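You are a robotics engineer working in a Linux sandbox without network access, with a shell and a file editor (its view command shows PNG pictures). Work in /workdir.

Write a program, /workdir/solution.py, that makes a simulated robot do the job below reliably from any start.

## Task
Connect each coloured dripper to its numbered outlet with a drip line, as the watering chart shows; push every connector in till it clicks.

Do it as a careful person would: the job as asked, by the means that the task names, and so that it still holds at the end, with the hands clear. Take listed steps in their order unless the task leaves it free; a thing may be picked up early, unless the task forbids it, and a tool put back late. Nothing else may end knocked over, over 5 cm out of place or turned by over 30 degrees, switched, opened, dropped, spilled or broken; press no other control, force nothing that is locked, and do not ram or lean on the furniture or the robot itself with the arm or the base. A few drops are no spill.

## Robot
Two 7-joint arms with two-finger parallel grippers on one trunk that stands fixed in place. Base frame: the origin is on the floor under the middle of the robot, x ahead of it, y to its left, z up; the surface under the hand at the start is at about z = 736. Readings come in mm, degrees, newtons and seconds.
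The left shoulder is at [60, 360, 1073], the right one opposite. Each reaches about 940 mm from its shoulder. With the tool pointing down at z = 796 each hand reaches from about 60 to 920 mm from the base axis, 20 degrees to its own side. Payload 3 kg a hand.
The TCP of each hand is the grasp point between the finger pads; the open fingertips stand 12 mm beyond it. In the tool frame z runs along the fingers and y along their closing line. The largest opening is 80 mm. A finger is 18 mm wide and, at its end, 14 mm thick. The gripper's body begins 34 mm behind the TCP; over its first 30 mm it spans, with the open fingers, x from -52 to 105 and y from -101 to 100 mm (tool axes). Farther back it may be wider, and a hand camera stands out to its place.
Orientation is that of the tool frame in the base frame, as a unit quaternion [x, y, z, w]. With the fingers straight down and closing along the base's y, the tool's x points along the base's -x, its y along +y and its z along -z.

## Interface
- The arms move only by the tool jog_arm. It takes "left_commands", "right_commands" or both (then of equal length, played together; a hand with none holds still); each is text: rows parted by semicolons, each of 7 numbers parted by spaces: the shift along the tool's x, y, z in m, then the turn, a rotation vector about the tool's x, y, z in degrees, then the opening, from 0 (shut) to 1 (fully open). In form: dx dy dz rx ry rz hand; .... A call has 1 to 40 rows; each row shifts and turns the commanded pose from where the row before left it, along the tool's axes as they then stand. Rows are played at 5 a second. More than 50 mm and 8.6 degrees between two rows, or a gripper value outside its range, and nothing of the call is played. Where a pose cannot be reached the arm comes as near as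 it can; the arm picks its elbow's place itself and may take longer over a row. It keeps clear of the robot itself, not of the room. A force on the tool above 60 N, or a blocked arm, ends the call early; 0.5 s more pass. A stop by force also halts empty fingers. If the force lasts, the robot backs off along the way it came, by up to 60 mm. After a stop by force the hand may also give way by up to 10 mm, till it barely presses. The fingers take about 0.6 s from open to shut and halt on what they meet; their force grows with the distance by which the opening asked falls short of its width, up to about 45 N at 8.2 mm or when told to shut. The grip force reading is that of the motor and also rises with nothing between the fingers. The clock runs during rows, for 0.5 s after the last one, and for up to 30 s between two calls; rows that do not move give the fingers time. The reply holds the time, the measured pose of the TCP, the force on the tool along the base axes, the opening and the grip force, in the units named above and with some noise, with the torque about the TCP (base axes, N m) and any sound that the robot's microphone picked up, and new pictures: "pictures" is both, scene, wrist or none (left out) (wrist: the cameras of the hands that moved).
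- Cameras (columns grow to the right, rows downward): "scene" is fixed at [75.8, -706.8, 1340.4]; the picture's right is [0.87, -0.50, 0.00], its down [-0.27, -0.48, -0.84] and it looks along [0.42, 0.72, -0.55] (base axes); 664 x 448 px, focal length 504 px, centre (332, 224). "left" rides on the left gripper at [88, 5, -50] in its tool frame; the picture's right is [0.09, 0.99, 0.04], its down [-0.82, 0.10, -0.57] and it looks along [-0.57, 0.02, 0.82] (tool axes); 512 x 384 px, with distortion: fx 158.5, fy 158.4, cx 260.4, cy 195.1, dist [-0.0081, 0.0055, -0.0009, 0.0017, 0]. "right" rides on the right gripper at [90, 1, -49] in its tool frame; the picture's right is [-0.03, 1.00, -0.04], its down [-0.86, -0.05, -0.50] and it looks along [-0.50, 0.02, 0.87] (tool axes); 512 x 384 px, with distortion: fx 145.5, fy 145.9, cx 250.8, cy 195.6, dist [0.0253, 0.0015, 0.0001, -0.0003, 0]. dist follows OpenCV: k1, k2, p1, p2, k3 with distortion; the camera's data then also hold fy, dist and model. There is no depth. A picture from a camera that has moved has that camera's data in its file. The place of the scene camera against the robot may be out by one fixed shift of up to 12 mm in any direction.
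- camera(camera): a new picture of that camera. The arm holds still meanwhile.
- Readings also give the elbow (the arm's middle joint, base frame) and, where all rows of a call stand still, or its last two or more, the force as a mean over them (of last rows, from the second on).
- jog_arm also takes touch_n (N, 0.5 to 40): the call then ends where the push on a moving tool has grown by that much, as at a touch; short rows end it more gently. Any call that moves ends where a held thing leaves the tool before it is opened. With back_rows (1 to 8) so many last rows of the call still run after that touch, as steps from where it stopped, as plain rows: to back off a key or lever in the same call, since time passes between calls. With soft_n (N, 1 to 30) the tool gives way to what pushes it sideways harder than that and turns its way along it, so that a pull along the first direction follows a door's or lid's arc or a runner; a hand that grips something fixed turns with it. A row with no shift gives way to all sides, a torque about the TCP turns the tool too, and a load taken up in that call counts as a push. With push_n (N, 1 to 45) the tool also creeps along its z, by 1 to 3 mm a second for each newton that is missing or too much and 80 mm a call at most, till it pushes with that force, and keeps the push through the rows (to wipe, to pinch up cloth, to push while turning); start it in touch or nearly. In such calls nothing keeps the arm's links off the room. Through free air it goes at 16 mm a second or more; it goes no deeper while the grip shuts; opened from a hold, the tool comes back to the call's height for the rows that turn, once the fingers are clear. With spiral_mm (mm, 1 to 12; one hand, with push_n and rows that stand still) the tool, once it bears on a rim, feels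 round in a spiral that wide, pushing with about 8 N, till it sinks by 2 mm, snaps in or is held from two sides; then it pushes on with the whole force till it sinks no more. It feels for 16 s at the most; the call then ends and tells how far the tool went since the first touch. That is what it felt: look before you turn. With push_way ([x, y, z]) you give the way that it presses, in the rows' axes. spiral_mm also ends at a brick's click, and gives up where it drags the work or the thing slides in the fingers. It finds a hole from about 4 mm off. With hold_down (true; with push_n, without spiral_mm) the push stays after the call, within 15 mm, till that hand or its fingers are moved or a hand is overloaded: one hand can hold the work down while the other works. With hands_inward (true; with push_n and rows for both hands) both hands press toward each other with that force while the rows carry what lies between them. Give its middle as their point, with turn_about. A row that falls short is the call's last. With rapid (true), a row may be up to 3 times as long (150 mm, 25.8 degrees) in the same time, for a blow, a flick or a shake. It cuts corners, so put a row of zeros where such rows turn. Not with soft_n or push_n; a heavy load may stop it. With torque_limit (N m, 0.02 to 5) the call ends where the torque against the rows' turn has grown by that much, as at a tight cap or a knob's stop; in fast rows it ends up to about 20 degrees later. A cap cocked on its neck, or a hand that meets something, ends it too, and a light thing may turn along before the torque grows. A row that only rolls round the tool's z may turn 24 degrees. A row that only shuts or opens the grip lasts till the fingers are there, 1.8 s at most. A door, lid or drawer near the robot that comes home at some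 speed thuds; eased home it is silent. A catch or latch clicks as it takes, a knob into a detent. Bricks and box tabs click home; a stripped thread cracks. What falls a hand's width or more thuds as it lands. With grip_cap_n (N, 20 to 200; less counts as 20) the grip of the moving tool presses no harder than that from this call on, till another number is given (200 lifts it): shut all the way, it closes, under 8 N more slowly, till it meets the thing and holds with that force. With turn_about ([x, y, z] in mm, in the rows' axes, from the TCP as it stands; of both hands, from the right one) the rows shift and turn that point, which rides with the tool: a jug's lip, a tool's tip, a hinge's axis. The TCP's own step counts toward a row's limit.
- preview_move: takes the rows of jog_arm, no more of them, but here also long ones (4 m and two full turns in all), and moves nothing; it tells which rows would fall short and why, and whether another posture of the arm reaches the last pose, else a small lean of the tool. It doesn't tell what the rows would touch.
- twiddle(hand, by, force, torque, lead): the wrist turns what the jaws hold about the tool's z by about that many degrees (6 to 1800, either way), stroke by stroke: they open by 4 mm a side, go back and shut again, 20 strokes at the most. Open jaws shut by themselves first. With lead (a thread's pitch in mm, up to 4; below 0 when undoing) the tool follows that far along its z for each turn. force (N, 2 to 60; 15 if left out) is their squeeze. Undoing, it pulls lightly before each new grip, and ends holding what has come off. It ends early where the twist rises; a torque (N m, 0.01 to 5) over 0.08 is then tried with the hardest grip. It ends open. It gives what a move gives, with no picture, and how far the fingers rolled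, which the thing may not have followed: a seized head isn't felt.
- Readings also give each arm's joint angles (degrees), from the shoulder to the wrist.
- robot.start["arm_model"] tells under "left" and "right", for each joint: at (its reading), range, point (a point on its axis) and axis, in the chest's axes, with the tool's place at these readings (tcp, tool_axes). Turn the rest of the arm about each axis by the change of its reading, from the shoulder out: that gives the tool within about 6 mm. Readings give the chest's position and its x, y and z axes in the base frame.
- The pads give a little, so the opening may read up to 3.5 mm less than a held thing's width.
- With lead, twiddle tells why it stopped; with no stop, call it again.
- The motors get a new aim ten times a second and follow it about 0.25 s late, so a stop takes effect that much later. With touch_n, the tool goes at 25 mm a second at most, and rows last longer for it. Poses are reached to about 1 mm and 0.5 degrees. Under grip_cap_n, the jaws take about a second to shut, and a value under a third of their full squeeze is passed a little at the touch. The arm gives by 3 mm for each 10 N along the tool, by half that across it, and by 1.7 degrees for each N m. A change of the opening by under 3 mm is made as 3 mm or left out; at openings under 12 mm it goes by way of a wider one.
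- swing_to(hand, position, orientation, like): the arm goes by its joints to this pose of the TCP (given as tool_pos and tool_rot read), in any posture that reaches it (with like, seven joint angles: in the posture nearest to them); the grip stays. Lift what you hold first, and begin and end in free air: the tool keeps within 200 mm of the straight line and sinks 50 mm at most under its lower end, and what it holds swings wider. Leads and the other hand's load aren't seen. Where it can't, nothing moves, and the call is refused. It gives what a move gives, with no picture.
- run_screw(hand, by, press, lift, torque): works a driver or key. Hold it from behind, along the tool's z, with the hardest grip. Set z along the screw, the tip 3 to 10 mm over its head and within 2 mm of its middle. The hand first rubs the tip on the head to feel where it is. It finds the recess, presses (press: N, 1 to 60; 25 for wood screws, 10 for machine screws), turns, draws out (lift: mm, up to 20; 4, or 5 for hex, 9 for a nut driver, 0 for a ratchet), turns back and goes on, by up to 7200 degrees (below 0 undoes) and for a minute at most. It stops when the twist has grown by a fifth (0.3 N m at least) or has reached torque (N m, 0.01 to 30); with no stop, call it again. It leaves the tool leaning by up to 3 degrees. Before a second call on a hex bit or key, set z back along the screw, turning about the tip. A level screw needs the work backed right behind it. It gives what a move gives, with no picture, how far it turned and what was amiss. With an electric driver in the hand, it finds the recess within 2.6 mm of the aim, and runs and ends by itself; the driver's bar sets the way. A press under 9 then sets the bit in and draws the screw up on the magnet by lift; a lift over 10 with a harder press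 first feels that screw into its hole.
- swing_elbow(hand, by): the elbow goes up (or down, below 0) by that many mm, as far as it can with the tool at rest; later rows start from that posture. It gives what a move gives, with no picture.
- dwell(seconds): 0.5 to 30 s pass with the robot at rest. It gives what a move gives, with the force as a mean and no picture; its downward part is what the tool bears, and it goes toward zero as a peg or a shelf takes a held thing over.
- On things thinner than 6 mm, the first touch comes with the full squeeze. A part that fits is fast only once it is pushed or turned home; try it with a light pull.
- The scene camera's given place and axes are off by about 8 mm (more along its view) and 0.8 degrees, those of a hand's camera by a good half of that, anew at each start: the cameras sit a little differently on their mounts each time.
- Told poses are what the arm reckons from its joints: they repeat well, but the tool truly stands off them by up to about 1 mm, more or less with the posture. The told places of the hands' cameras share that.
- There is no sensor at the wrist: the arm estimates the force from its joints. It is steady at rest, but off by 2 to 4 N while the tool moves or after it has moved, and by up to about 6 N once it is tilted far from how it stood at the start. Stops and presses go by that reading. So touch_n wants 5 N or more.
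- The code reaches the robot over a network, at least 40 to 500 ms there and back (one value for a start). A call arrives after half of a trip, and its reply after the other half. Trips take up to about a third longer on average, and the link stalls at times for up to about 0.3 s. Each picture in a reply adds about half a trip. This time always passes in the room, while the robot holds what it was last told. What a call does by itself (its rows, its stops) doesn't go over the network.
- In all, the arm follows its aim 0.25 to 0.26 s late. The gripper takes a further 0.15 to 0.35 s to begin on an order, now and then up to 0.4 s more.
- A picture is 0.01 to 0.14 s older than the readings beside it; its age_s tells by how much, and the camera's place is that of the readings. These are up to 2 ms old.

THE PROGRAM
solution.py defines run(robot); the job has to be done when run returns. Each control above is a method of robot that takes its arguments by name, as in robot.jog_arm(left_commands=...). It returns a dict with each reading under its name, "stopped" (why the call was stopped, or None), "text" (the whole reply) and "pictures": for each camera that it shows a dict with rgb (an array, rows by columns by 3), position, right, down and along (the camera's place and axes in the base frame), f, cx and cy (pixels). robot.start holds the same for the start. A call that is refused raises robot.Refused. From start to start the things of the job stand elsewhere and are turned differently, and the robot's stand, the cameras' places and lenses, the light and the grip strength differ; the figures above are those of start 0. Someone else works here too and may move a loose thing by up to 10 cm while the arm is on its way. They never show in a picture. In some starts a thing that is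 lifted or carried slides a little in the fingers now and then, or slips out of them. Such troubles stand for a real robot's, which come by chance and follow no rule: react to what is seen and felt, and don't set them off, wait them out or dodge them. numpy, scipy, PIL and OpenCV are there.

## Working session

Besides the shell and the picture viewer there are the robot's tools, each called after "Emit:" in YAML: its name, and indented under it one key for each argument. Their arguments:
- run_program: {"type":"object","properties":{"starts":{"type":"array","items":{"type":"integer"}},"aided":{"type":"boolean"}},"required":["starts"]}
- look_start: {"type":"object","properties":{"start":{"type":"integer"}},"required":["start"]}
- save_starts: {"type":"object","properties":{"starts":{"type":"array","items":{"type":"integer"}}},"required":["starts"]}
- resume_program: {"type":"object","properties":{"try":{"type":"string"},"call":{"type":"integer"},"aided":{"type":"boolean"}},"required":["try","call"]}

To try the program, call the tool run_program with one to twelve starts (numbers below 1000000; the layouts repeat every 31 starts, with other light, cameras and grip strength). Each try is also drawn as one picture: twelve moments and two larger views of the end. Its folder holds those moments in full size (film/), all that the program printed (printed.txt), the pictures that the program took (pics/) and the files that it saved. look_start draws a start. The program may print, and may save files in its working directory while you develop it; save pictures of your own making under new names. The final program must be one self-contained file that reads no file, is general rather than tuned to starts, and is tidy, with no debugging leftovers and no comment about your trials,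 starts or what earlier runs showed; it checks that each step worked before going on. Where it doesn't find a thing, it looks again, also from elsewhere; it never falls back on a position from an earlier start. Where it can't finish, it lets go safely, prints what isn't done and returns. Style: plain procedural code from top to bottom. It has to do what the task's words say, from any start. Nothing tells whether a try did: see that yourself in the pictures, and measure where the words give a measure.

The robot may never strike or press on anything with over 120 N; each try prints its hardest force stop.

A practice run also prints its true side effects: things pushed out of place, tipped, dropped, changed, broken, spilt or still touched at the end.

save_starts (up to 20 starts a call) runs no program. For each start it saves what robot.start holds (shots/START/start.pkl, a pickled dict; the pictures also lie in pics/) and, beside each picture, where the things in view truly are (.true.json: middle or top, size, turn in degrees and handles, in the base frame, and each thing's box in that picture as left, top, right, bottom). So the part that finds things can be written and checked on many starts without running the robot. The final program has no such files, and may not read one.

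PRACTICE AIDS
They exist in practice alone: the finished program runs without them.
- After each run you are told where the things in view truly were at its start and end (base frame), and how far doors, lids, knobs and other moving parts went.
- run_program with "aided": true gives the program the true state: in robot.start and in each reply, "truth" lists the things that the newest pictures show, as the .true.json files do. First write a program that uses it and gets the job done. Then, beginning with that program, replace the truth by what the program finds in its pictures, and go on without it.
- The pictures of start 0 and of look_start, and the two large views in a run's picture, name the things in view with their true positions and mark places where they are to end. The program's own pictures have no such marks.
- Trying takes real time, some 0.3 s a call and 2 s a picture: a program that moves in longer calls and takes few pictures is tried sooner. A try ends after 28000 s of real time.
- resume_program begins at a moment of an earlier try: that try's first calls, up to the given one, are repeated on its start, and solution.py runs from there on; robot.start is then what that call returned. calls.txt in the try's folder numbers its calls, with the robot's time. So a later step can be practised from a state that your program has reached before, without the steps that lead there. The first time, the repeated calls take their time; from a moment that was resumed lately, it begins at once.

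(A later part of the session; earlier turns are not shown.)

```bash
cd /workdir && ./build.sh && wc -l src/*.py solution.py && cat build.sh && cat src/a_motion.py src/b_camera.py
```

```text
   155 src/a_motion.py
   181 src/b_camera.py
   206 src/c_station.py
   209 src/d_connectors.py
   163 src/e_room.py
   386 src/f_take.py
   159 src/g_plug.py
   207 src/h_line.py
    21 src/z_collect.py
    46 src/zz_debug.py
  1712 solution.py
  3445 total
#!/bin/sh
cd /workdir && cat src/[a-y]_*.py src/zz_debug.py > solution.py && python3 -c "import solution" && (python3 -m pyflakes solution.py 2>/dev/null; true)
"""Connect each coloured dripper to its outlet on the watering chart with a drip line.

Places are in mm in the bench frame: the origin lies on the bench top under the middle
outlet, x points into the ports, y runs along their row to the left, and z is up.
A pose is a pair (place, 3 x 3 matrix of the tool's axes).
"""
import contextlib
import itertools
from types import SimpleNamespace

import cv2
import numpy as np
from scipy import ndimage
from scipy.optimize import least_squares
from scipy.spatial.transform import Rotation

HANDS = ("left", "right")
SIDE = {"left": 1, "right": -1}
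OTHER = {"left": "right", "right": "left"}
UP = np.array([0.0, 0.0, 1.0])
AHEAD = np.array([1.0, 0.0, 0.0])
WIDE = 80.0                     # largest opening of the fingers
ROUGH_BENCH_HEIGHT = 740.0      # only a first guess: the cameras measure it
HUES = {"red": 0, "yellow": 51, "green": 135, "blue": 222}
COLOURS = (*HUES, "white")


class Stuck(Exception):
    """The job cannot go on."""


class Mishap(Exception):
    """A step did not work and has to be tried afresh."""


# ---------------------------------------------------------------- moving the hands

def unit(vector):
    return vector / np.linalg.norm(vector, axis=-1, keepdims=True)


def length(vector):
    return np.linalg.norm(vector, axis=-1)


def attitude(yaw=0.0, pitch=0.0, roll=0.0):
    """Tool axes: fingers down, camera on the near side; pitch swings the fingers ahead."""
    turn = Rotation.from_euler("ZXY", [yaw, roll, -pitch], degrees=True)
    return turn.as_matrix() @ np.diag([-1.0, 1.0, -1.0])


def at(x, y, z, yaw=0.0, pitch=0.0, roll=0.0):
    return np.array([x, y, z], float), attitude(yaw, pitch, roll)


def shifted(pose, shift):
    return pose[0] + shift, pose[1]


def read_pose(reading, hand):
    """Measured pose of a tool in the base frame."""
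    return (np.array(reading[hand + "_tool_pos"], float),
            Rotation.from_quat(reading[hand + "_tool_rot"]).as_matrix())


def to_bench(job, pose):
    return (pose[0] - job.origin) @ job.axes, job.axes.T @ pose[1]


def tool_pose(job, hand):
    return to_bench(job, read_pose(job.reading, hand))


def aimed_pose(job, hand):
    return to_bench(job, job.aim[hand])


def force(job, hand):
    return np.array(job.reading[hand + "_wrist_force"], float) @ job.axes


def turn_between(axes, other):
    return np.degrees(Rotation.from_matrix(axes.T @ other).as_rotvec())


def turned(axes, turn):
    return axes @ Rotation.from_rotvec(np.radians(turn)).as_matrix()


def play(job, rows, **options):
    """Play rows (shift in mm, turn in degrees) for each hand and keep track of its aim."""
    commands = {}
    for hand, own in rows.items():
        numbers = [[*(row[:3] / 1000), *row[3:], job.opening[hand] / WIDE] for row in own]
        commands[hand + "_commands"] = "; ".join(" ".join(f"{v:.6f}" for v in n) for n in numbers)
    reply = job.reading = job.robot.jog_arm(**commands, **options)
    job.clicks += "snap" in str(reply.get("heard"))
    cut_short = reply["stopped"] or "out of reach" in reply["text"] or "push_n" in options
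    for hand in rows:
        place, axes = job.aim[hand]
        for row in rows[hand]:
            place = place + axes @ row[:3]
            axes = turned(axes, row[3:])
        measured, trust = read_pose(reply, hand), 1.0 if cut_short else 0.5
        job.aim[hand] = (place + trust * (measured[0] - place), turned(axes, trust * turn_between(axes, measured[1])))
    return reply


def raise_elbow(job, hand):
    job.reading = job.robot.swing_elbow(hand=hand, by=400)


def beyond_row(job, place):
    """How far a place lies beyond the row's left end, where a wall closes off the bench."""
    return place[1] - job.row_end["left"]


def move(job, ways, step=40.0, turn=8.0, look=False, **options):
    """Take each hand through its list of poses; tell whether all of them arrived.

    Near the wall the left arm goes in short stages, and its elbow is brought in between them.
    """
    rows = {hand: [] for hand in ways}
    here = {hand: aimed_pose(job, hand) for hand in ways}
    for goals in zip(*ways.values()):
        goals = dict(zip(ways, goals))
        legs = {h: (goals[h][0] - here[h][0], turn_between(here[h][1], goals[h][1])) for h in ways}
        count = int(max(max(length(s) / step, length(t) / turn) for s, t in legs.values())) + 1
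        for hand, (shift, rotation) in legs.items():
            for k in range(count):
                rows[hand].append(np.r_[shift @ turned(here[hand][1], rotation * k / count), rotation] / count)
        here = goals
    for own in rows.values():
        own.append(np.zeros(6))
    near_wall = "left" in ways and job.ports and any(
        beyond_row(job, place) > -150 for place, _ in (tool_pose(job, "left"), *ways["left"]))
    total, batch = len(own), 3 if near_wall and step >= 10 else 40
    for first in range(0, total, batch):
        if near_wall and beyond_row(job, (job.reading["left_elbow"] - job.origin) @ job.axes) > 55:
            raise_elbow(job, "left")
        if look and first + batch >= total:
            options["pictures"] = "wrist"
        reply = play(job, {hand: own[first:first + batch] for hand, own in rows.items()}, **options)
        if reply["stopped"] or "out of reach" in reply["text"]:
            break
    return not reply["stopped"] and all(
        length(tool_pose(job, h)[0] - here[h][0]) < 6
        and length(turn_between(tool_pose(job, h)[1], here[h][1])) < 3 for h in ways)


def set_fingers(job, hand, opening, **options):
    job.opening[hand] = opening
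    play(job, {hand: [np.zeros(6)] * 2}, **options)


# ---------------------------------------------------------------- the hands' cameras

def new_view(job, hand, picture):
    """Wrap a picture with its lens data and its corrected place in the bench frame."""
    lens = np.array([[picture["f"], 0, picture["cx"]],
                     [0, picture.get("fy", picture["f"]), picture["cy"]], [0, 0, 1]], float)
    told = (np.array(picture["position"], float),
            np.stack([picture["right"], picture["down"], picture["along"]], 1))
    view = SimpleNamespace(hand=hand, rgb=np.asarray(picture["rgb"], np.float32) / 255, lens=lens,
                           dist=np.array(picture.get("dist", np.zeros(5)), float), told=told,
                           tool=read_pose(job.reading, hand), opening=job.reading[hand + "_opening"])
    height, width = view.rgb.shape[:2]
    corners = sight_lines(view, list(itertools.product((0, width), (0, height))))
    view.field = min(length(corners[:, :2]).max() ** 2, 6)
    place_view(job, view)
    view.clear = clear_of_fingers(job, view)
    return view


def place_view(job, view):
    mount = job.mount[view.hand]
    eye, axes = to_bench(job, view.told)
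    view.eye = eye + axes @ mount[:3]
    view.axes = turned(axes, mount[3:])


def snap(job, hand):
    """The view of a hand's camera now, from the last reply if that brought one."""
    picture = (job.reading.get("pictures") or {}).pop(hand, None)
    return new_view(job, hand, picture or job.robot.camera(camera=hand)["pictures"][hand])


def look_from(job, poses):
    move(job, {hand: [pose] for hand, pose in poses.items()}, look=True)
    return [snap(job, hand) for hand in poses]


def project(view, points):
    """Pixels of these points; those outside the lens's field land far off the picture."""
    local = (np.asarray(points, float) - view.eye) @ view.axes
    depth = np.maximum(local[..., 2], 1.0)
    x, y = local[..., 0] / depth, local[..., 1] / depth
    k1, k2, p1, p2, k3 = view.dist
    r2 = x * x + y * y
    bulge = 1 + r2 * (k1 + r2 * (k2 + r2 * k3))
    u = np.where(r2 < view.field, x * bulge + 2 * p1 * x * y + p2 * (r2 + 2 * x * x), np.clip(2 * x, -9, 9))
    v = np.where(r2 < view.field, y * bulge + 2 * p2 * x * y + p1 * (r2 + 2 * y * y), np.clip(2 * y, -9, 9))
    return np.stack([view.lens[0, 0] * u + view.lens[0, 2], view.lens[1, 1] * v + view.lens[1, 2]], -1)


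def sight_lines(view, pixels):
    """Directions of these pixels in the camera's own axes."""
    flat = cv2.undistortPointsIter(np.asarray(pixels, float).reshape(-1, 1, 2), view.lens, view.dist,
                                   None, None, (cv2.TERM_CRITERIA_COUNT, 30, 0))[:, 0]
    return np.c_[flat, np.ones(len(flat))]


def meeting_point(eyes, rays):
    """The point nearest to all these rays, and its largest distance from one of them."""
    across = np.eye(3) - unit(rays)[:, :, None] * unit(rays)[:, None, :]
    point = np.linalg.lstsq(across.sum(0), np.einsum("nij,nj->i", across, eyes), rcond=None)[0]
    return point, length(np.einsum("nij,nj->ni", across, point - eyes)).max()


def at_height(view, lines, height):
    """Where sight lines meet the level plane of that height."""
    rays = lines @ view.axes.T
    return view.eye + rays * ((height - view.eye[2]) / np.minimum(rays[:, 2], -1e-3))[:, None]


def sample(view, image, points):
    """The image's values at a grid of points, and which of them are in plain sight."""
    pixels = project(view, points).astype(np.float32)
    return (cv2.remap(image, pixels, None, cv2.INTER_LINEAR),
            cv2.remap(view.clear, pixels, None, cv2.INTER_NEAREST) > 0)


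def grid(xs, ys, zs):
    """Points of a plane: one of the three is a number, the others are ranges."""
    return np.squeeze(np.stack(np.meshgrid(xs, ys, zs, indexing="ij"), -1)).astype(float)


def blur(image, sigma):
    return cv2.GaussianBlur(image, (0, 0), sigma)


def clear_of_fingers(job, view):
    """Mask of the pixels that the camera's own hand does not cover."""
    place, axes = to_bench(job, view.tool)
    half = view.opening / 2
    boxes = [((-14, 14), (side * (half - 7), side * (half + 19)), (-14, 17)) for side in (1, -1)]
    boxes += [((-15, 15), (side * (half - 5), side * (half + 31)), (-34, -12)) for side in (1, -1)]
    boxes.append(((-20, 22), (-101, 101), (-50, -30)))
    mask = np.zeros(view.rgb.shape[:2], np.uint8)
    mask[3:-3, 3:-3] = 1
    for box in boxes:
        corners = project(view, place + np.array(list(itertools.product(*box))) @ axes.T)
        cv2.fillConvexPoly(mask, cv2.convexHull(corners.astype(np.int32)), 0)
    return mask


def balance_white(job, views, bench_points):
    """Take each camera's colour cast from the grey bench top."""
    for hand in HANDS:
        seen = [sample(v, v.rgb, bench_points) for v in views if v.hand == hand]
        grey = np.median(np.concatenate([colours[ok] for colours, ok in seen]), 0)
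        job.gain[hand] = grey.mean() / grey


def hsv_of(job, view):
    return cv2.cvtColor(blur(view.rgb, 0.6) * job.gain[view.hand], cv2.COLOR_RGB2HSV)


def hue_gap(hue, other):
    return np.abs((hue - other + 180) % 360 - 180)


def colour_blobs(job, view):
    """Patches in the drippers' colours, as (name, middle pixel, number of pixels)."""
    hsv = hsv_of(job, view)
    blobs = []
    for name, hue in HUES.items():
        spread = 13 if name in ("red", "yellow") else 28
        mask = (hue_gap(hsv[..., 0], hue) < spread) & (hsv[..., 2] > 0.12)
        mask &= hsv[..., 1] > (0.53 if name == "red" else 0.45)
        count, _, stats, middles = cv2.connectedComponentsWithStats(mask.astype(np.uint8))
        blobs += [(name, middles[k], stats[k, 4]) for k in range(1, count) if stats[k, 4] > 12]
    return blobs


def match_grain(views, points, search):
    """Pair up patches of the bench's grain between views, as (view, view, lines, lines)."""
    half, reach = 20, 20 + search
    flats = []
    for view in views:
        grey, ok = sample(view, np.log(view.rgb.mean(2) + 0.02), points)
        grain = np.clip(blur(grey, 1.5) - blur(grey, 7), -0.04, 0.04)
        flats.append((view, grain, cv2.erode(ok.astype(np.uint8), np.ones((2 * half + 9,) * 2))))
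    spots = list(itertools.product(*(range(reach, n - reach, 28) for n in points.shape[:2])))
    matches = []
    for (one, grain, ok), (two, grain_two, ok_two) in itertools.combinations(flats, 2):
        pairs = []
        for r, c in spots:
            if not (ok[r, c] and ok_two[r, c]):
                continue
            score = cv2.matchTemplate(grain_two[r - reach:r + reach + 1, c - reach:c + reach + 1],
                                      grain[r - half:r + half + 1, c - half:c + half + 1],
                                      cv2.TM_CCOEFF_NORMED)
            i, j = np.unravel_index(score.argmax(), score.shape)
            if score[i, j] > 0.6 and 0 < min(i, j) and max(i, j) < 2 * search:
                fine = [(s[0] - s[2]) / (2 * (s[0] + s[2] - 2 * s[1]) - 1e-9)
                        for s in (score[i - 1:i + 2, j], score[i, j - 1:j + 2])]
                pairs.append((points[r, c], points[r, c] + [i + fine[0] - search, j + fine[1] - search, 0]))
        if pairs:
            first, second = zip(*pairs)
            matches.append((one, two, sight_lines(one, project(one, first)),
                            sight_lines(two, project(two, second))))
    return matches


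def fit_mount(job, hand, views, middle):
    """Correct a camera's place on its hand so that its views agree; give the bench's height."""
    def mismatch(values):
        job.mount[hand] = values[:6]
        for view in views:
            place_view(job, view)
        gaps = [at_height(one, a, values[6]) - at_height(two, b, values[6]) for one, two, a, b in matches]
        return np.concatenate(gaps)[:, :2].ravel()

    values = np.zeros(7)
    for search in (28, 8, 3):
        points = grid(np.arange(-250 - search, -5 + search), middle + np.arange(-300, 300), values[6])
        matches = match_grain(views, points, search)
        if not matches:
            return None
        values = least_squares(mismatch, values, loss="cauchy", f_scale=search / 8).x
        gaps = np.abs(mismatch(values))
    trace("mount", hand, values, len(gaps), np.median(gaps))
    return values[6] if len(gaps) > 300 and np.median(gaps) < 0.7 else None
```

```bash
cd /workdir && cat src/e_room.py src/h_line.py src/zz_debug.py
```

```text
# ---------------------------------------------------------------- room for the hand

# Boxes in the tool's axes. The hand behind its fingers: body, body, side box, camera, wrist.
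HAND = (((-21, 21), (-102, 102), (-56, -33)), ((-32, 32), (-102, 102), (-110, -48)),
        ((-53, -30), (-22, 22), (-85, -46)), ((60, 115), (-30, 30), (-110, -42)),
        ((-68, 68), (-68, 68), (-200, -112)))
SHUT_FINGERS = (((-9, 9), (-15, 15), (-14, 12)), ((-11, 11), (-30, 30), (-34, -14)))
CARRY_HEIGHT = 80.0
FRONT_EDGE = -272.0             # of the bench
LANE = -125.0                   # hands travel along the row at this distance from it
WRIST_BEHIND = 207.0            # from the TCP back to the wrist
WRIST_REACH = (250.0, 765.0)    # from the shoulder, with the arm not quite folded and stretched
WRIST_ROOM = 320.0              # an arm is cramped when its wrist comes nearer to its shoulder
TRUNK_ROOM = 210.0              # a wrist that is this far ahead of the shoulders clears the trunk
WRIST_TWIST = 143.0             # degrees that a hand can turn from the way its arm points


def obstacles(job):
    """Boxes round the manifold, the drippers with their stalks and pots, and plugged connectors."""
    boxes = [((0, 60), (job.ports[5][1] - 26, job.ports[1][1] + 26), (0, 76)),
             ((-400, 400), (job.limit["left"] + 60, 2000), (0, 2000))]
    for colour in COLOURS:
        y = job.ports[colour][1]
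        boxes += [((0, 30), (y - 15, y + 15), (0, 61)), ((14, 70), (y - 6, y + 6), (0, 98)),
                  ((48, 160), (y - 55, y + 55), (0, 205))]
    boxes += [((-40, 0), (job.ports[p][1] - 8, job.ports[p][1] + 8), (30, 48)) for p in job.plugged]
    return np.array(boxes, float).transpose(2, 0, 1)


def clearance(job, pose, boxes=HAND):
    """How near these parts of the hand come to the fixtures in this pose."""
    low, high = obstacles(job)
    points = [grid(*(np.linspace(a, b, (b - a) // 11 + 2) for a, b in box)).reshape(-1, 3) for box in boxes]
    points = (pose[0] + np.concatenate(points) @ pose[1].T)[:, None]
    return length(np.maximum(np.maximum(low - points, points - high), 0)).min()


def tip_drop(pitch):
    """How far the fingertips' lowest edge lies under the TCP."""
    return 12 * np.cos(np.radians(pitch)) + 8.5 * abs(np.sin(np.radians(pitch)))


def shoulder(job, hand):
    start = job.robot.start
    return (np.add(start["chest position"], start["arm_model"][hand]["point"][0]) - job.origin) @ job.axes


def overreach(job, hand, pose):
    """The level shift by which this pose lies too far from the arm's shoulder, or too near."""
    arm = pose[0] - WRIST_BEHIND * pose[1][:, 2] - shoulder(job, hand)
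    return unit(arm * [1, 1, 0]) * (length(arm) - np.clip(length(arm), *WRIST_REACH))


def within_reach(job, hand, pose):
    return shifted(pose, -overreach(job, hand, pose))


def wrapped(yaw, period=360):
    return (yaw + period / 2) % period - period / 2


def overtwist(job, hand, places, yaw):
    """Degrees by which the wrist falls short of that yaw at these places."""
    arm = places - shoulder(job, hand)
    bearing = np.degrees(np.arctan2(arm[..., 1], arm[..., 0]))
    return np.maximum(np.abs(yaw - bearing) - WRIST_TWIST, max(abs(yaw) - 168, 0))


def roomy_pitch(job, hand, x, aside=0.0):
    """The largest pitch that keeps the wrist, which is that far aside, well ahead of the shoulder."""
    ahead = np.sqrt(max(WRIST_ROOM ** 2 - aside ** 2, TRUNK_ROOM ** 2))
    return np.degrees(np.arcsin(np.clip((x - shoulder(job, hand)[0] - ahead) / WRIST_BEHIND, -0.45, 0.75)))


def leaning(yaw, lean):
    """Tool axes for that yaw, with the fingers then swung toward the ports."""
    return Rotation.from_euler("y", -lean, degrees=True).as_matrix() @ attitude(yaw)


def easy(job, hand, x, y, z=CARRY_HEIGHT, outward=35):
    """A pose that is easy on the arm; unless told, the hand points a little outward."""
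    return np.array([x, y, z], float), leaning(outward * SIDE[hand], min(roomy_pitch(job, hand, x), 0))


def withdraw(job, hand):
    """Lift an empty hand straight up, bring it back to the lane and ease the arm."""
    place, axes = aimed_pose(job, hand)
    z = max(place[2], 115)
    move(job, {hand: [(np.r_[place[:2], z], axes), (np.array([LANE, place[1], z]), axes)]})
    job.opening[hand] = WIDE
    move(job, {hand: [easy(job, hand, LANE + 25, place[1], z + 15, 0)]})
    raise_elbow(job, hand)


def wound_up(job, hand):
    """Tell whether the upper arm or the forearm has rolled far toward the end of its range."""
    _, _, upper_arm, _, forearm, _, _ = job.reading[hand + "_joint angles"]
    return max(abs(upper_arm), abs(forearm)) > 75


def unwind(job, hand):
    """High over the bench, swing a twisted arm back into the kind of posture that it began in."""
    place, axes = easy(job, hand, -110, 300 * SIDE[hand], 380, 0)
    move(job, {hand: [(place, axes)]})
    try:
        job.reading = job.robot.swing_to(
            hand=hand, position=list(job.origin + job.axes @ place), like=job.robot.start[hand + "_joint angles"],
            orientation=list(Rotation.from_matrix(job.axes @ axes).as_quat()))
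        job.aim[hand] = read_pose(job.reading, hand)
    except job.robot.Refused as refusal:
        print(f"The {hand} arm stays as it is: {refusal}")
    trace("unwound", hand, np.round(job.reading[hand + "_joint angles"]))


def park(job, hand):
    """Take an empty hand out of the other one's way."""
    rest = easy(job, hand, -90, job.limit[hand] - SIDE[hand] * 70, 190, 0)
    if length(tool_pose(job, hand)[0] - rest[0]) > 10:
        withdraw(job, hand)
        move(job, {hand: [rest]})
        raise_elbow(job, hand)
        trace("parked", hand, np.round(job.reading[hand + "_joint angles"]))
        if wound_up(job, hand):
            unwind(job, hand)
            move(job, {hand: [rest]})


def look_down(job, hand, places, height=180):
    """Views from straight above these places."""
    job.opening[hand] = WIDE
    views = []
    for x, y in places:
        pose = within_reach(job, hand, at(np.clip(x + 60, -150, -50), np.clip(y, *sorted(job.limit.values())),
                                          height, 0, -30 if height > 150 else -15))
        if not move(job, {hand: [pose]}, look=True) and wound_up(job, hand):
            unwind(job, hand)
            move(job, {hand: [pose]}, look=True)
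        views.append(snap(job, hand))
    return views


def surveyed_bench(job):
    """A 1 mm grid over the bench as far as the last survey went, from just inside its front edge."""
    ys = [view.eye[1] for view in job.views]
    return grid(np.arange(FRONT_EDGE + 6, -70), np.arange(min(ys) - 170, max(ys) + 170), 4)


def clear_spot(job, cost):
    """A bare spot in the last survey to lay a connector on; cost tells how unhandy each point is."""
    points = surveyed_bench(job)
    lines, orange, seen = clutter(job, job.views, points)
    room = ndimage.distance_transform_edt(~ndimage.maximum_filter(lines | orange | ~seen, (1, 45)))
    off_middle = np.abs(points[..., 0] + 165)
    worth = np.minimum(room, 45) - cost(points) - off_middle / 20 - np.maximum(off_middle - 45, 0) ** 2 / 15
    for hand in HANDS:
        worth -= np.maximum(WRIST_REACH[0] + 30 - length((points - shoulder(job, hand))[..., :2]), 0)
    for place in job.failed_at:
        worth -= np.maximum(60 - length(points - place), 0) / 3
    best = np.unravel_index(worth.argmax(), worth.shape)
    trace("spot", points[best], "room", room[best], "worth", worth[best])
    return points[best] * [1, 1, 0] + RADIUS * UP


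# ---------------------------------------------------------------- one line

HANG_HEIGHT = 590.0             # of the held tail, when the line hangs clear of everything
DROOP = 40.0                    # how far a held line runs on before it hangs straight down
TOPPLE = 60.0                   # how far a hanging end comes along as it is laid down
ATTEMPTS = 8


def holding_up(job, hand, x, y, z, yaw=0.0):
    """A pose with the held tail at that height, from which the line hangs down over (x, y)."""
    aside = length((np.array([x, y, z + 150]) - shoulder(job, hand))[1:])
    axes = leaning(yaw, min(roomy_pitch(job, hand, x + 40, aside), z / 8))
    connector = in_hand(job, hand, (np.zeros(3), axes))
    droop = 2 * DROOP * np.sin(np.radians(45 - connector.tilt / 2)) * direction(connector.yaw)
    return np.array([x, y, z]) + droop - tail_of(connector), axes


def lift_clear(job, hand):
    """Lift the held line from among the others, keeping it drawn, till it hangs free."""
    y = tail_of(in_hand(job, hand))[1]
    bounds = [y - 300 * SIDE[hand], shoulder(job, hand)[1] - 420 * SIDE[hand]]
    bounds += [job.ports[port][1] + 60 * SIDE[hand] for port in job.plugged]
    top = np.clip(max(bounds, key=lambda bound: bound * SIDE[hand]), -350, 350)
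    for share, z in ((0, 250), (0.5, 420), (1, HANG_HEIGHT)):
        carry(job, {hand: [holding_up(job, hand, LANE - 15, y + share * (top - y), z)]})
        raise_elbow(job, hand)


def lay_out(job, hand, spot, last_y):
    """Lower the hanging end onto that spot, and lay the line out till the hand is at last_y."""
    def pose_at(aside):
        x = min(spot[0] + np.interp(aside, (260, LINE_LENGTH), (0, 40)), LANE + 25)
        z = np.interp(aside, (0, 90, 250, LINE_LENGTH), (530, 480, 350, 130))
        return holding_up(job, hand, x, spot[1] + way * (aside - TOPPLE), z, way * aside / 12)

    way = np.sign(last_y - spot[1])
    span = min(abs(last_y - spot[1]) + TOPPLE, LINE_LENGTH)
    carry(job, {hand: [shifted(pose_at(0), (HANG_HEIGHT - 530) * UP)]})
    for part in np.linspace(0, span, 9).reshape(3, 3):
        raise_elbow(job, hand)
        if not move(job, {hand: [pose_at(aside) for aside in part]}, step=10, turn=4):
            check_holds(job)
            carry(job, {hand: [pose_at(part[-1])]})
    raise_elbow(job, hand)
    trace("laid", hand, np.round(job.reading[hand + "_joint angles"]))
    check_holds(job)


def tug(job, hand):
    """Draw the line straight, away from its anchor; tell whether it came taut at its full length."""
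    anchor = anchor_for(job, hand)
    carry(job, {hand: [tail_pose(job, hand, anchor, LINE_LENGTH - 25)]})
    move(job, {hand: [tail_pose(job, hand, anchor, LINE_LENGTH + 30)]}, step=1.7, touch_n=6)
    taut = bool(job.reading["stopped"])
    trace("tug", hand, taut, length(tail_of(in_hand(job, hand)) - anchor), [force(job, h) for h in HANDS])
    check_holds(job)
    move(job, {hand: [tail_pose(job, hand, anchor, LINE_LENGTH - 25)]}, step=15)
    return taut


def take_first_end(job):
    """Take any loose line by one end, above all one that the next connection would cover."""
    def worth(connector):
        inward = SIDE[hand] * (job.ports[job.goal[hand]][1] - connector.centre[1])
        return 200 * (inward > -70) + 0.25 * inward - 400 * (SIDE[hand] * connector.axis[1] < -0.3)

    for hand, stretch in (("right", (job.row_end["right"] - 120, 20)), ("left", (job.limit["left"] - 40, 40)),
                          ("right", (job.limit["right"] + 40, -100))):
        if take(job, hand, stretch, worth):
            return
        park(job, hand)
    raise Mishap("no loose line can be taken")


def take_second_end(job, hand):
    """Take the loose end of the line that is held or plugged at its other end, and prove it by a tug."""
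    def worth(connector):
        expected = connector.centre if job.last_seen[hand] is None else job.last_seen[hand]
        astray = length((connector.centre - expected) * [0.5, 1, 0])
        near_enough = length(tail_of(connector) - anchor_for(job, hand)) < LINE_LENGTH + 20
        return -30 * astray if astray < 70 and near_enough else None

    if job.last_seen[hand] is None:
        stretch = anchor_for(job, hand)[1] + SIDE[hand] * np.array([30, 450])
    else:
        stretch = job.last_seen[hand][1] + np.array([-55, 55])
    if not take(job, hand, stretch, worth):
        job.last_seen[hand] = None
        raise Mishap("the other end of the line cannot be taken")
    if not tug(job, hand):
        lay_down(job, hand)
        job.failed_at += [job.last_seen[hand]] * 4
        job.last_seen[hand] = None
        raise Mishap("the end that was taken belongs to another line")


def share_line(job, holder):
    """Lay the far end of the held line out for the other hand; together they bring it to its ports."""
    def cost(points):
        to_take, to_hold = ((points - shoulder(job, h))[..., :2] for h in (hand, holder))
        across = np.abs(to_hold[..., 1])
        beyond = [length(to_take) - 690, length(to_hold) - 640, (across - 430) / 4, across - 520]
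        return np.maximum(beyond, 0).sum(0) + 2 * overtwist(job, hand, points, 95 * SIDE[hand])

    hand = OTHER[holder]
    spot = clear_spot(job, cost)
    lift_clear(job, holder)
    lay_out(job, holder, spot, job.limit[holder] - 20 * SIDE[holder])
    job.last_seen[hand] = spot
    take_second_end(job, hand)
    y = job.ports[job.goal["left"]][1]
    carry(job, {"left": [easy(job, "left", LANE, y, CARRY_HEIGHT + 25)],
                "right": [easy(job, "right", LANE, y - LINE_LENGTH + 20, CARRY_HEIGHT + 25)]})
    carry(job, {"right": [easy(job, "right", LANE + 30, y - LINE_LENGTH + 70)]})


def plug_in_alone(job, port):
    """With the right hand, lay the far end of the held line out to the right, and plug the near one in."""
    y = job.ports[port][1]
    spot = clear_spot(job, lambda points: np.maximum(np.abs(points[..., 1] - (y - 385)) - 25, 0) / 2)
    lift_clear(job, "right")
    lay_out(job, "right", spot, y - 30)
    plug_in(job, "right", port)
    withdraw(job, "right")
    job.last_seen["right"] = spot


def connect_once(job):
    """Go on with one line from wherever it stands."""
    if job.plugged.isdisjoint(job.goal.values()):
        if not any(job.held.values()):
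            take_first_end(job)
        if job.held["right"] and job.goal["right"] in COLOURS:
            plug_in_alone(job, job.goal["left"])
        else:
            share_line(job, "right" if job.held["right"] else "left")
    for hand, port in job.goal.items():
        if port not in job.plugged:
            if not job.held[hand]:
                take_second_end(job, hand)
            plug_in(job, hand, port)
            park(job, hand)


def connect(job, colour):
    """Join a dripper to its outlet, beginning afresh after each mishap."""
    pair = sorted((colour, job.chart[colour]), key=lambda port: -job.ports[port][1])
    job.goal, job.last_seen, job.failed_at = dict(zip(HANDS, pair)), dict.fromkeys(HANDS), []
    for attempts_left in reversed(range(ATTEMPTS)):
        if job.plugged.issuperset(pair):
            return
        try:
            connect_once(job)
        except (Mishap, job.robot.Refused) as mishap:
            print(f"{colour}: {mishap}")
            trace("MISHAP", colour, mishap)
            for hand in HANDS:
                if not (job.held[hand] and attempts_left):
                    lay_down(job, hand)


def inspect(job):
    """Look at every port again, press home what has not clicked, and forget what has come out."""
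    for hand in HANDS:
        own = [port for port in job.plugged if SIDE[hand] * (job.ports[port][1] - 20) > 0]
        for port in sorted(own, key=lambda p: -SIDE[hand] * job.ports[p][1]):
            try:
                make_sure(job, hand, port)
            except Mishap as mishap:
                print(mishap)
        park(job, hand)
    mark(job, "inspect")


def run(robot):
    job = SimpleNamespace(
        robot=robot, reading=dict(robot.start, pictures={}), origin=ROUGH_BENCH_HEIGHT * UP, axes=np.eye(3),
        aim={h: read_pose(robot.start, h) for h in HANDS}, opening=dict.fromkeys(HANDS, WIDE),
        mount={h: np.zeros(6) for h in HANDS}, gain={}, held=dict.fromkeys(HANDS),
        last_seen=dict.fromkeys(HANDS), clicks=0, hauls_left=4,
        ports={}, chart={}, goal={}, plugged=set(), clicked=set())
    try:
        find_row(job)
        calibrate(job)
        find_ports(job)
        read_chart(job)
        mark(job, "ready")
        for hand in HANDS:
            park(job, hand)
        with contextlib.suppress(Mishap):
            clear_row(job)
        for _ in range(2):
            for colour in sorted(COLOURS, key=lambda c: -job.ports[c][1]):
                trace("=====", colour)
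                connect(job, colour)
                mark(job, "line")
            inspect(job)
            if job.plugged == set(job.ports):
                break
    except (Stuck, robot.Refused) as trouble:
        print("Cannot go on:", trouble)
        for hand in HANDS:
            if job.opening[hand] == 0:
                with contextlib.suppress(robot.Refused):
                    lay_down(job, hand)
    undone = [colour for colour in COLOURS if not job.clicked >= {colour, job.chart.get(colour)}]
    print("Not connected: " + ", ".join(undone) if undone else "All five drippers are connected.")


import pickle as _pickle, copy as _copy, time as _time, sys as _sys, traceback as _tb
_LOG=[]; _OUT=[]
def _fmt(a):
    if isinstance(a,(float,np.floating)): return f"{a:.2f}"
    if isinstance(a,np.ndarray): return np.array2string(a,precision=1,suppress_small=True,max_line_width=250)
    if isinstance(a,(list,tuple)): return '('+' '.join(_fmt(x) for x in a)+')'
    return str(a)
def trace(*a):
    t=[r['time'] for k,r in _LOG if k=='reply' and 'time' in r]
    s=f"#{sum(k=='reply' for k,r in _LOG)-1} t{t[-1] if t else 0} "+' '.join(_fmt(x) for x in a)
    if _LOG: _OUT.append(s)
    else: print(s)
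    if a[0]=='MISHAP' and sum('MISHAP' in l for l in _OUT)>=_MAXM: raise Stuck('debug: too many mishaps')
    if a[0]=='=====' and sum('=====' in l for l in _OUT)>_MAXL: raise Stuck('debug: enough lines')
_MAXM=6; _MAXL=99
def true_near(job,hand,spot):
    r=job.robot.camera(camera=hand)
    T=[(np.array(t['centre'])-job.origin)@job.axes for t in r.get('truth') or [] if t['name']=='line connector']
    return [t for t in T if t[2]>25 and t[0]<-30]
def true_offset(job,connector):
    T=[(np.array(t['centre'])-job.origin)@job.axes for t in job.reading.get('truth') or [] if t['name']=='line connector']
    T=[t-connector.centre for t in T if length(t-connector.centre)<25]
    return ('TRUE',min(T,key=length)) if T else ''
def mark(job,name):
    _LOG.append(('mark',(name,{k:_copy.deepcopy(v) for k,v in vars(job).items() if k not in ('robot','reading','views')})))
class _Spy:
    def __init__(s,robot): s._r=robot; s.start=robot.start; s.Refused=robot.Refused; s._keep(robot.start,'start',{})
    def _keep(s,r,name,kw):
        d=dict(r); d['call']=(name,kw); d['pictures']={c:dict(p,rgb=cv2.imencode('.png',np.asarray(p['rgb']))[1]) for c,p in (r.get('pictures') or {}).items()}
        d['who']=[f.name for f in _tb.extract_stack()[-9:-2]]
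        _LOG.append(('reply',d))
        odd=[l.replace('out of reach, approached as far as the arm can','OOR')[:100] for l in r['text'].split('\n') if not l.startswith(('left_','right_','chest','time','left joints','right joints','taken','stops so far','every row')) and not (l.startswith('hardest press') and any(l in o for o in _OUT))]
        if odd and name!='swing_elbow': trace('   ..',[w for w in d['who'] if w not in ('move','play')][-2:],odd)
    def __getattr__(s,name):
        def f(**kw):
            r=getattr(s._r,name)(**kw); s._keep(r,name,kw); return r
        return f
_run=run
def run(robot):
    t=_time.time(); c=_time.process_time()
    try: _run(_Spy(robot))
    finally:
        trace('real',_time.time()-t,'cpu',_time.process_time()-c,'pics',sum(len(r['pictures']) for k,r in _LOG if k=='reply'))
        _pickle.dump(_LOG,open('log.pkl','wb')); open('trace.txt','w').write('\n'.join(_OUT)+'\n')
```

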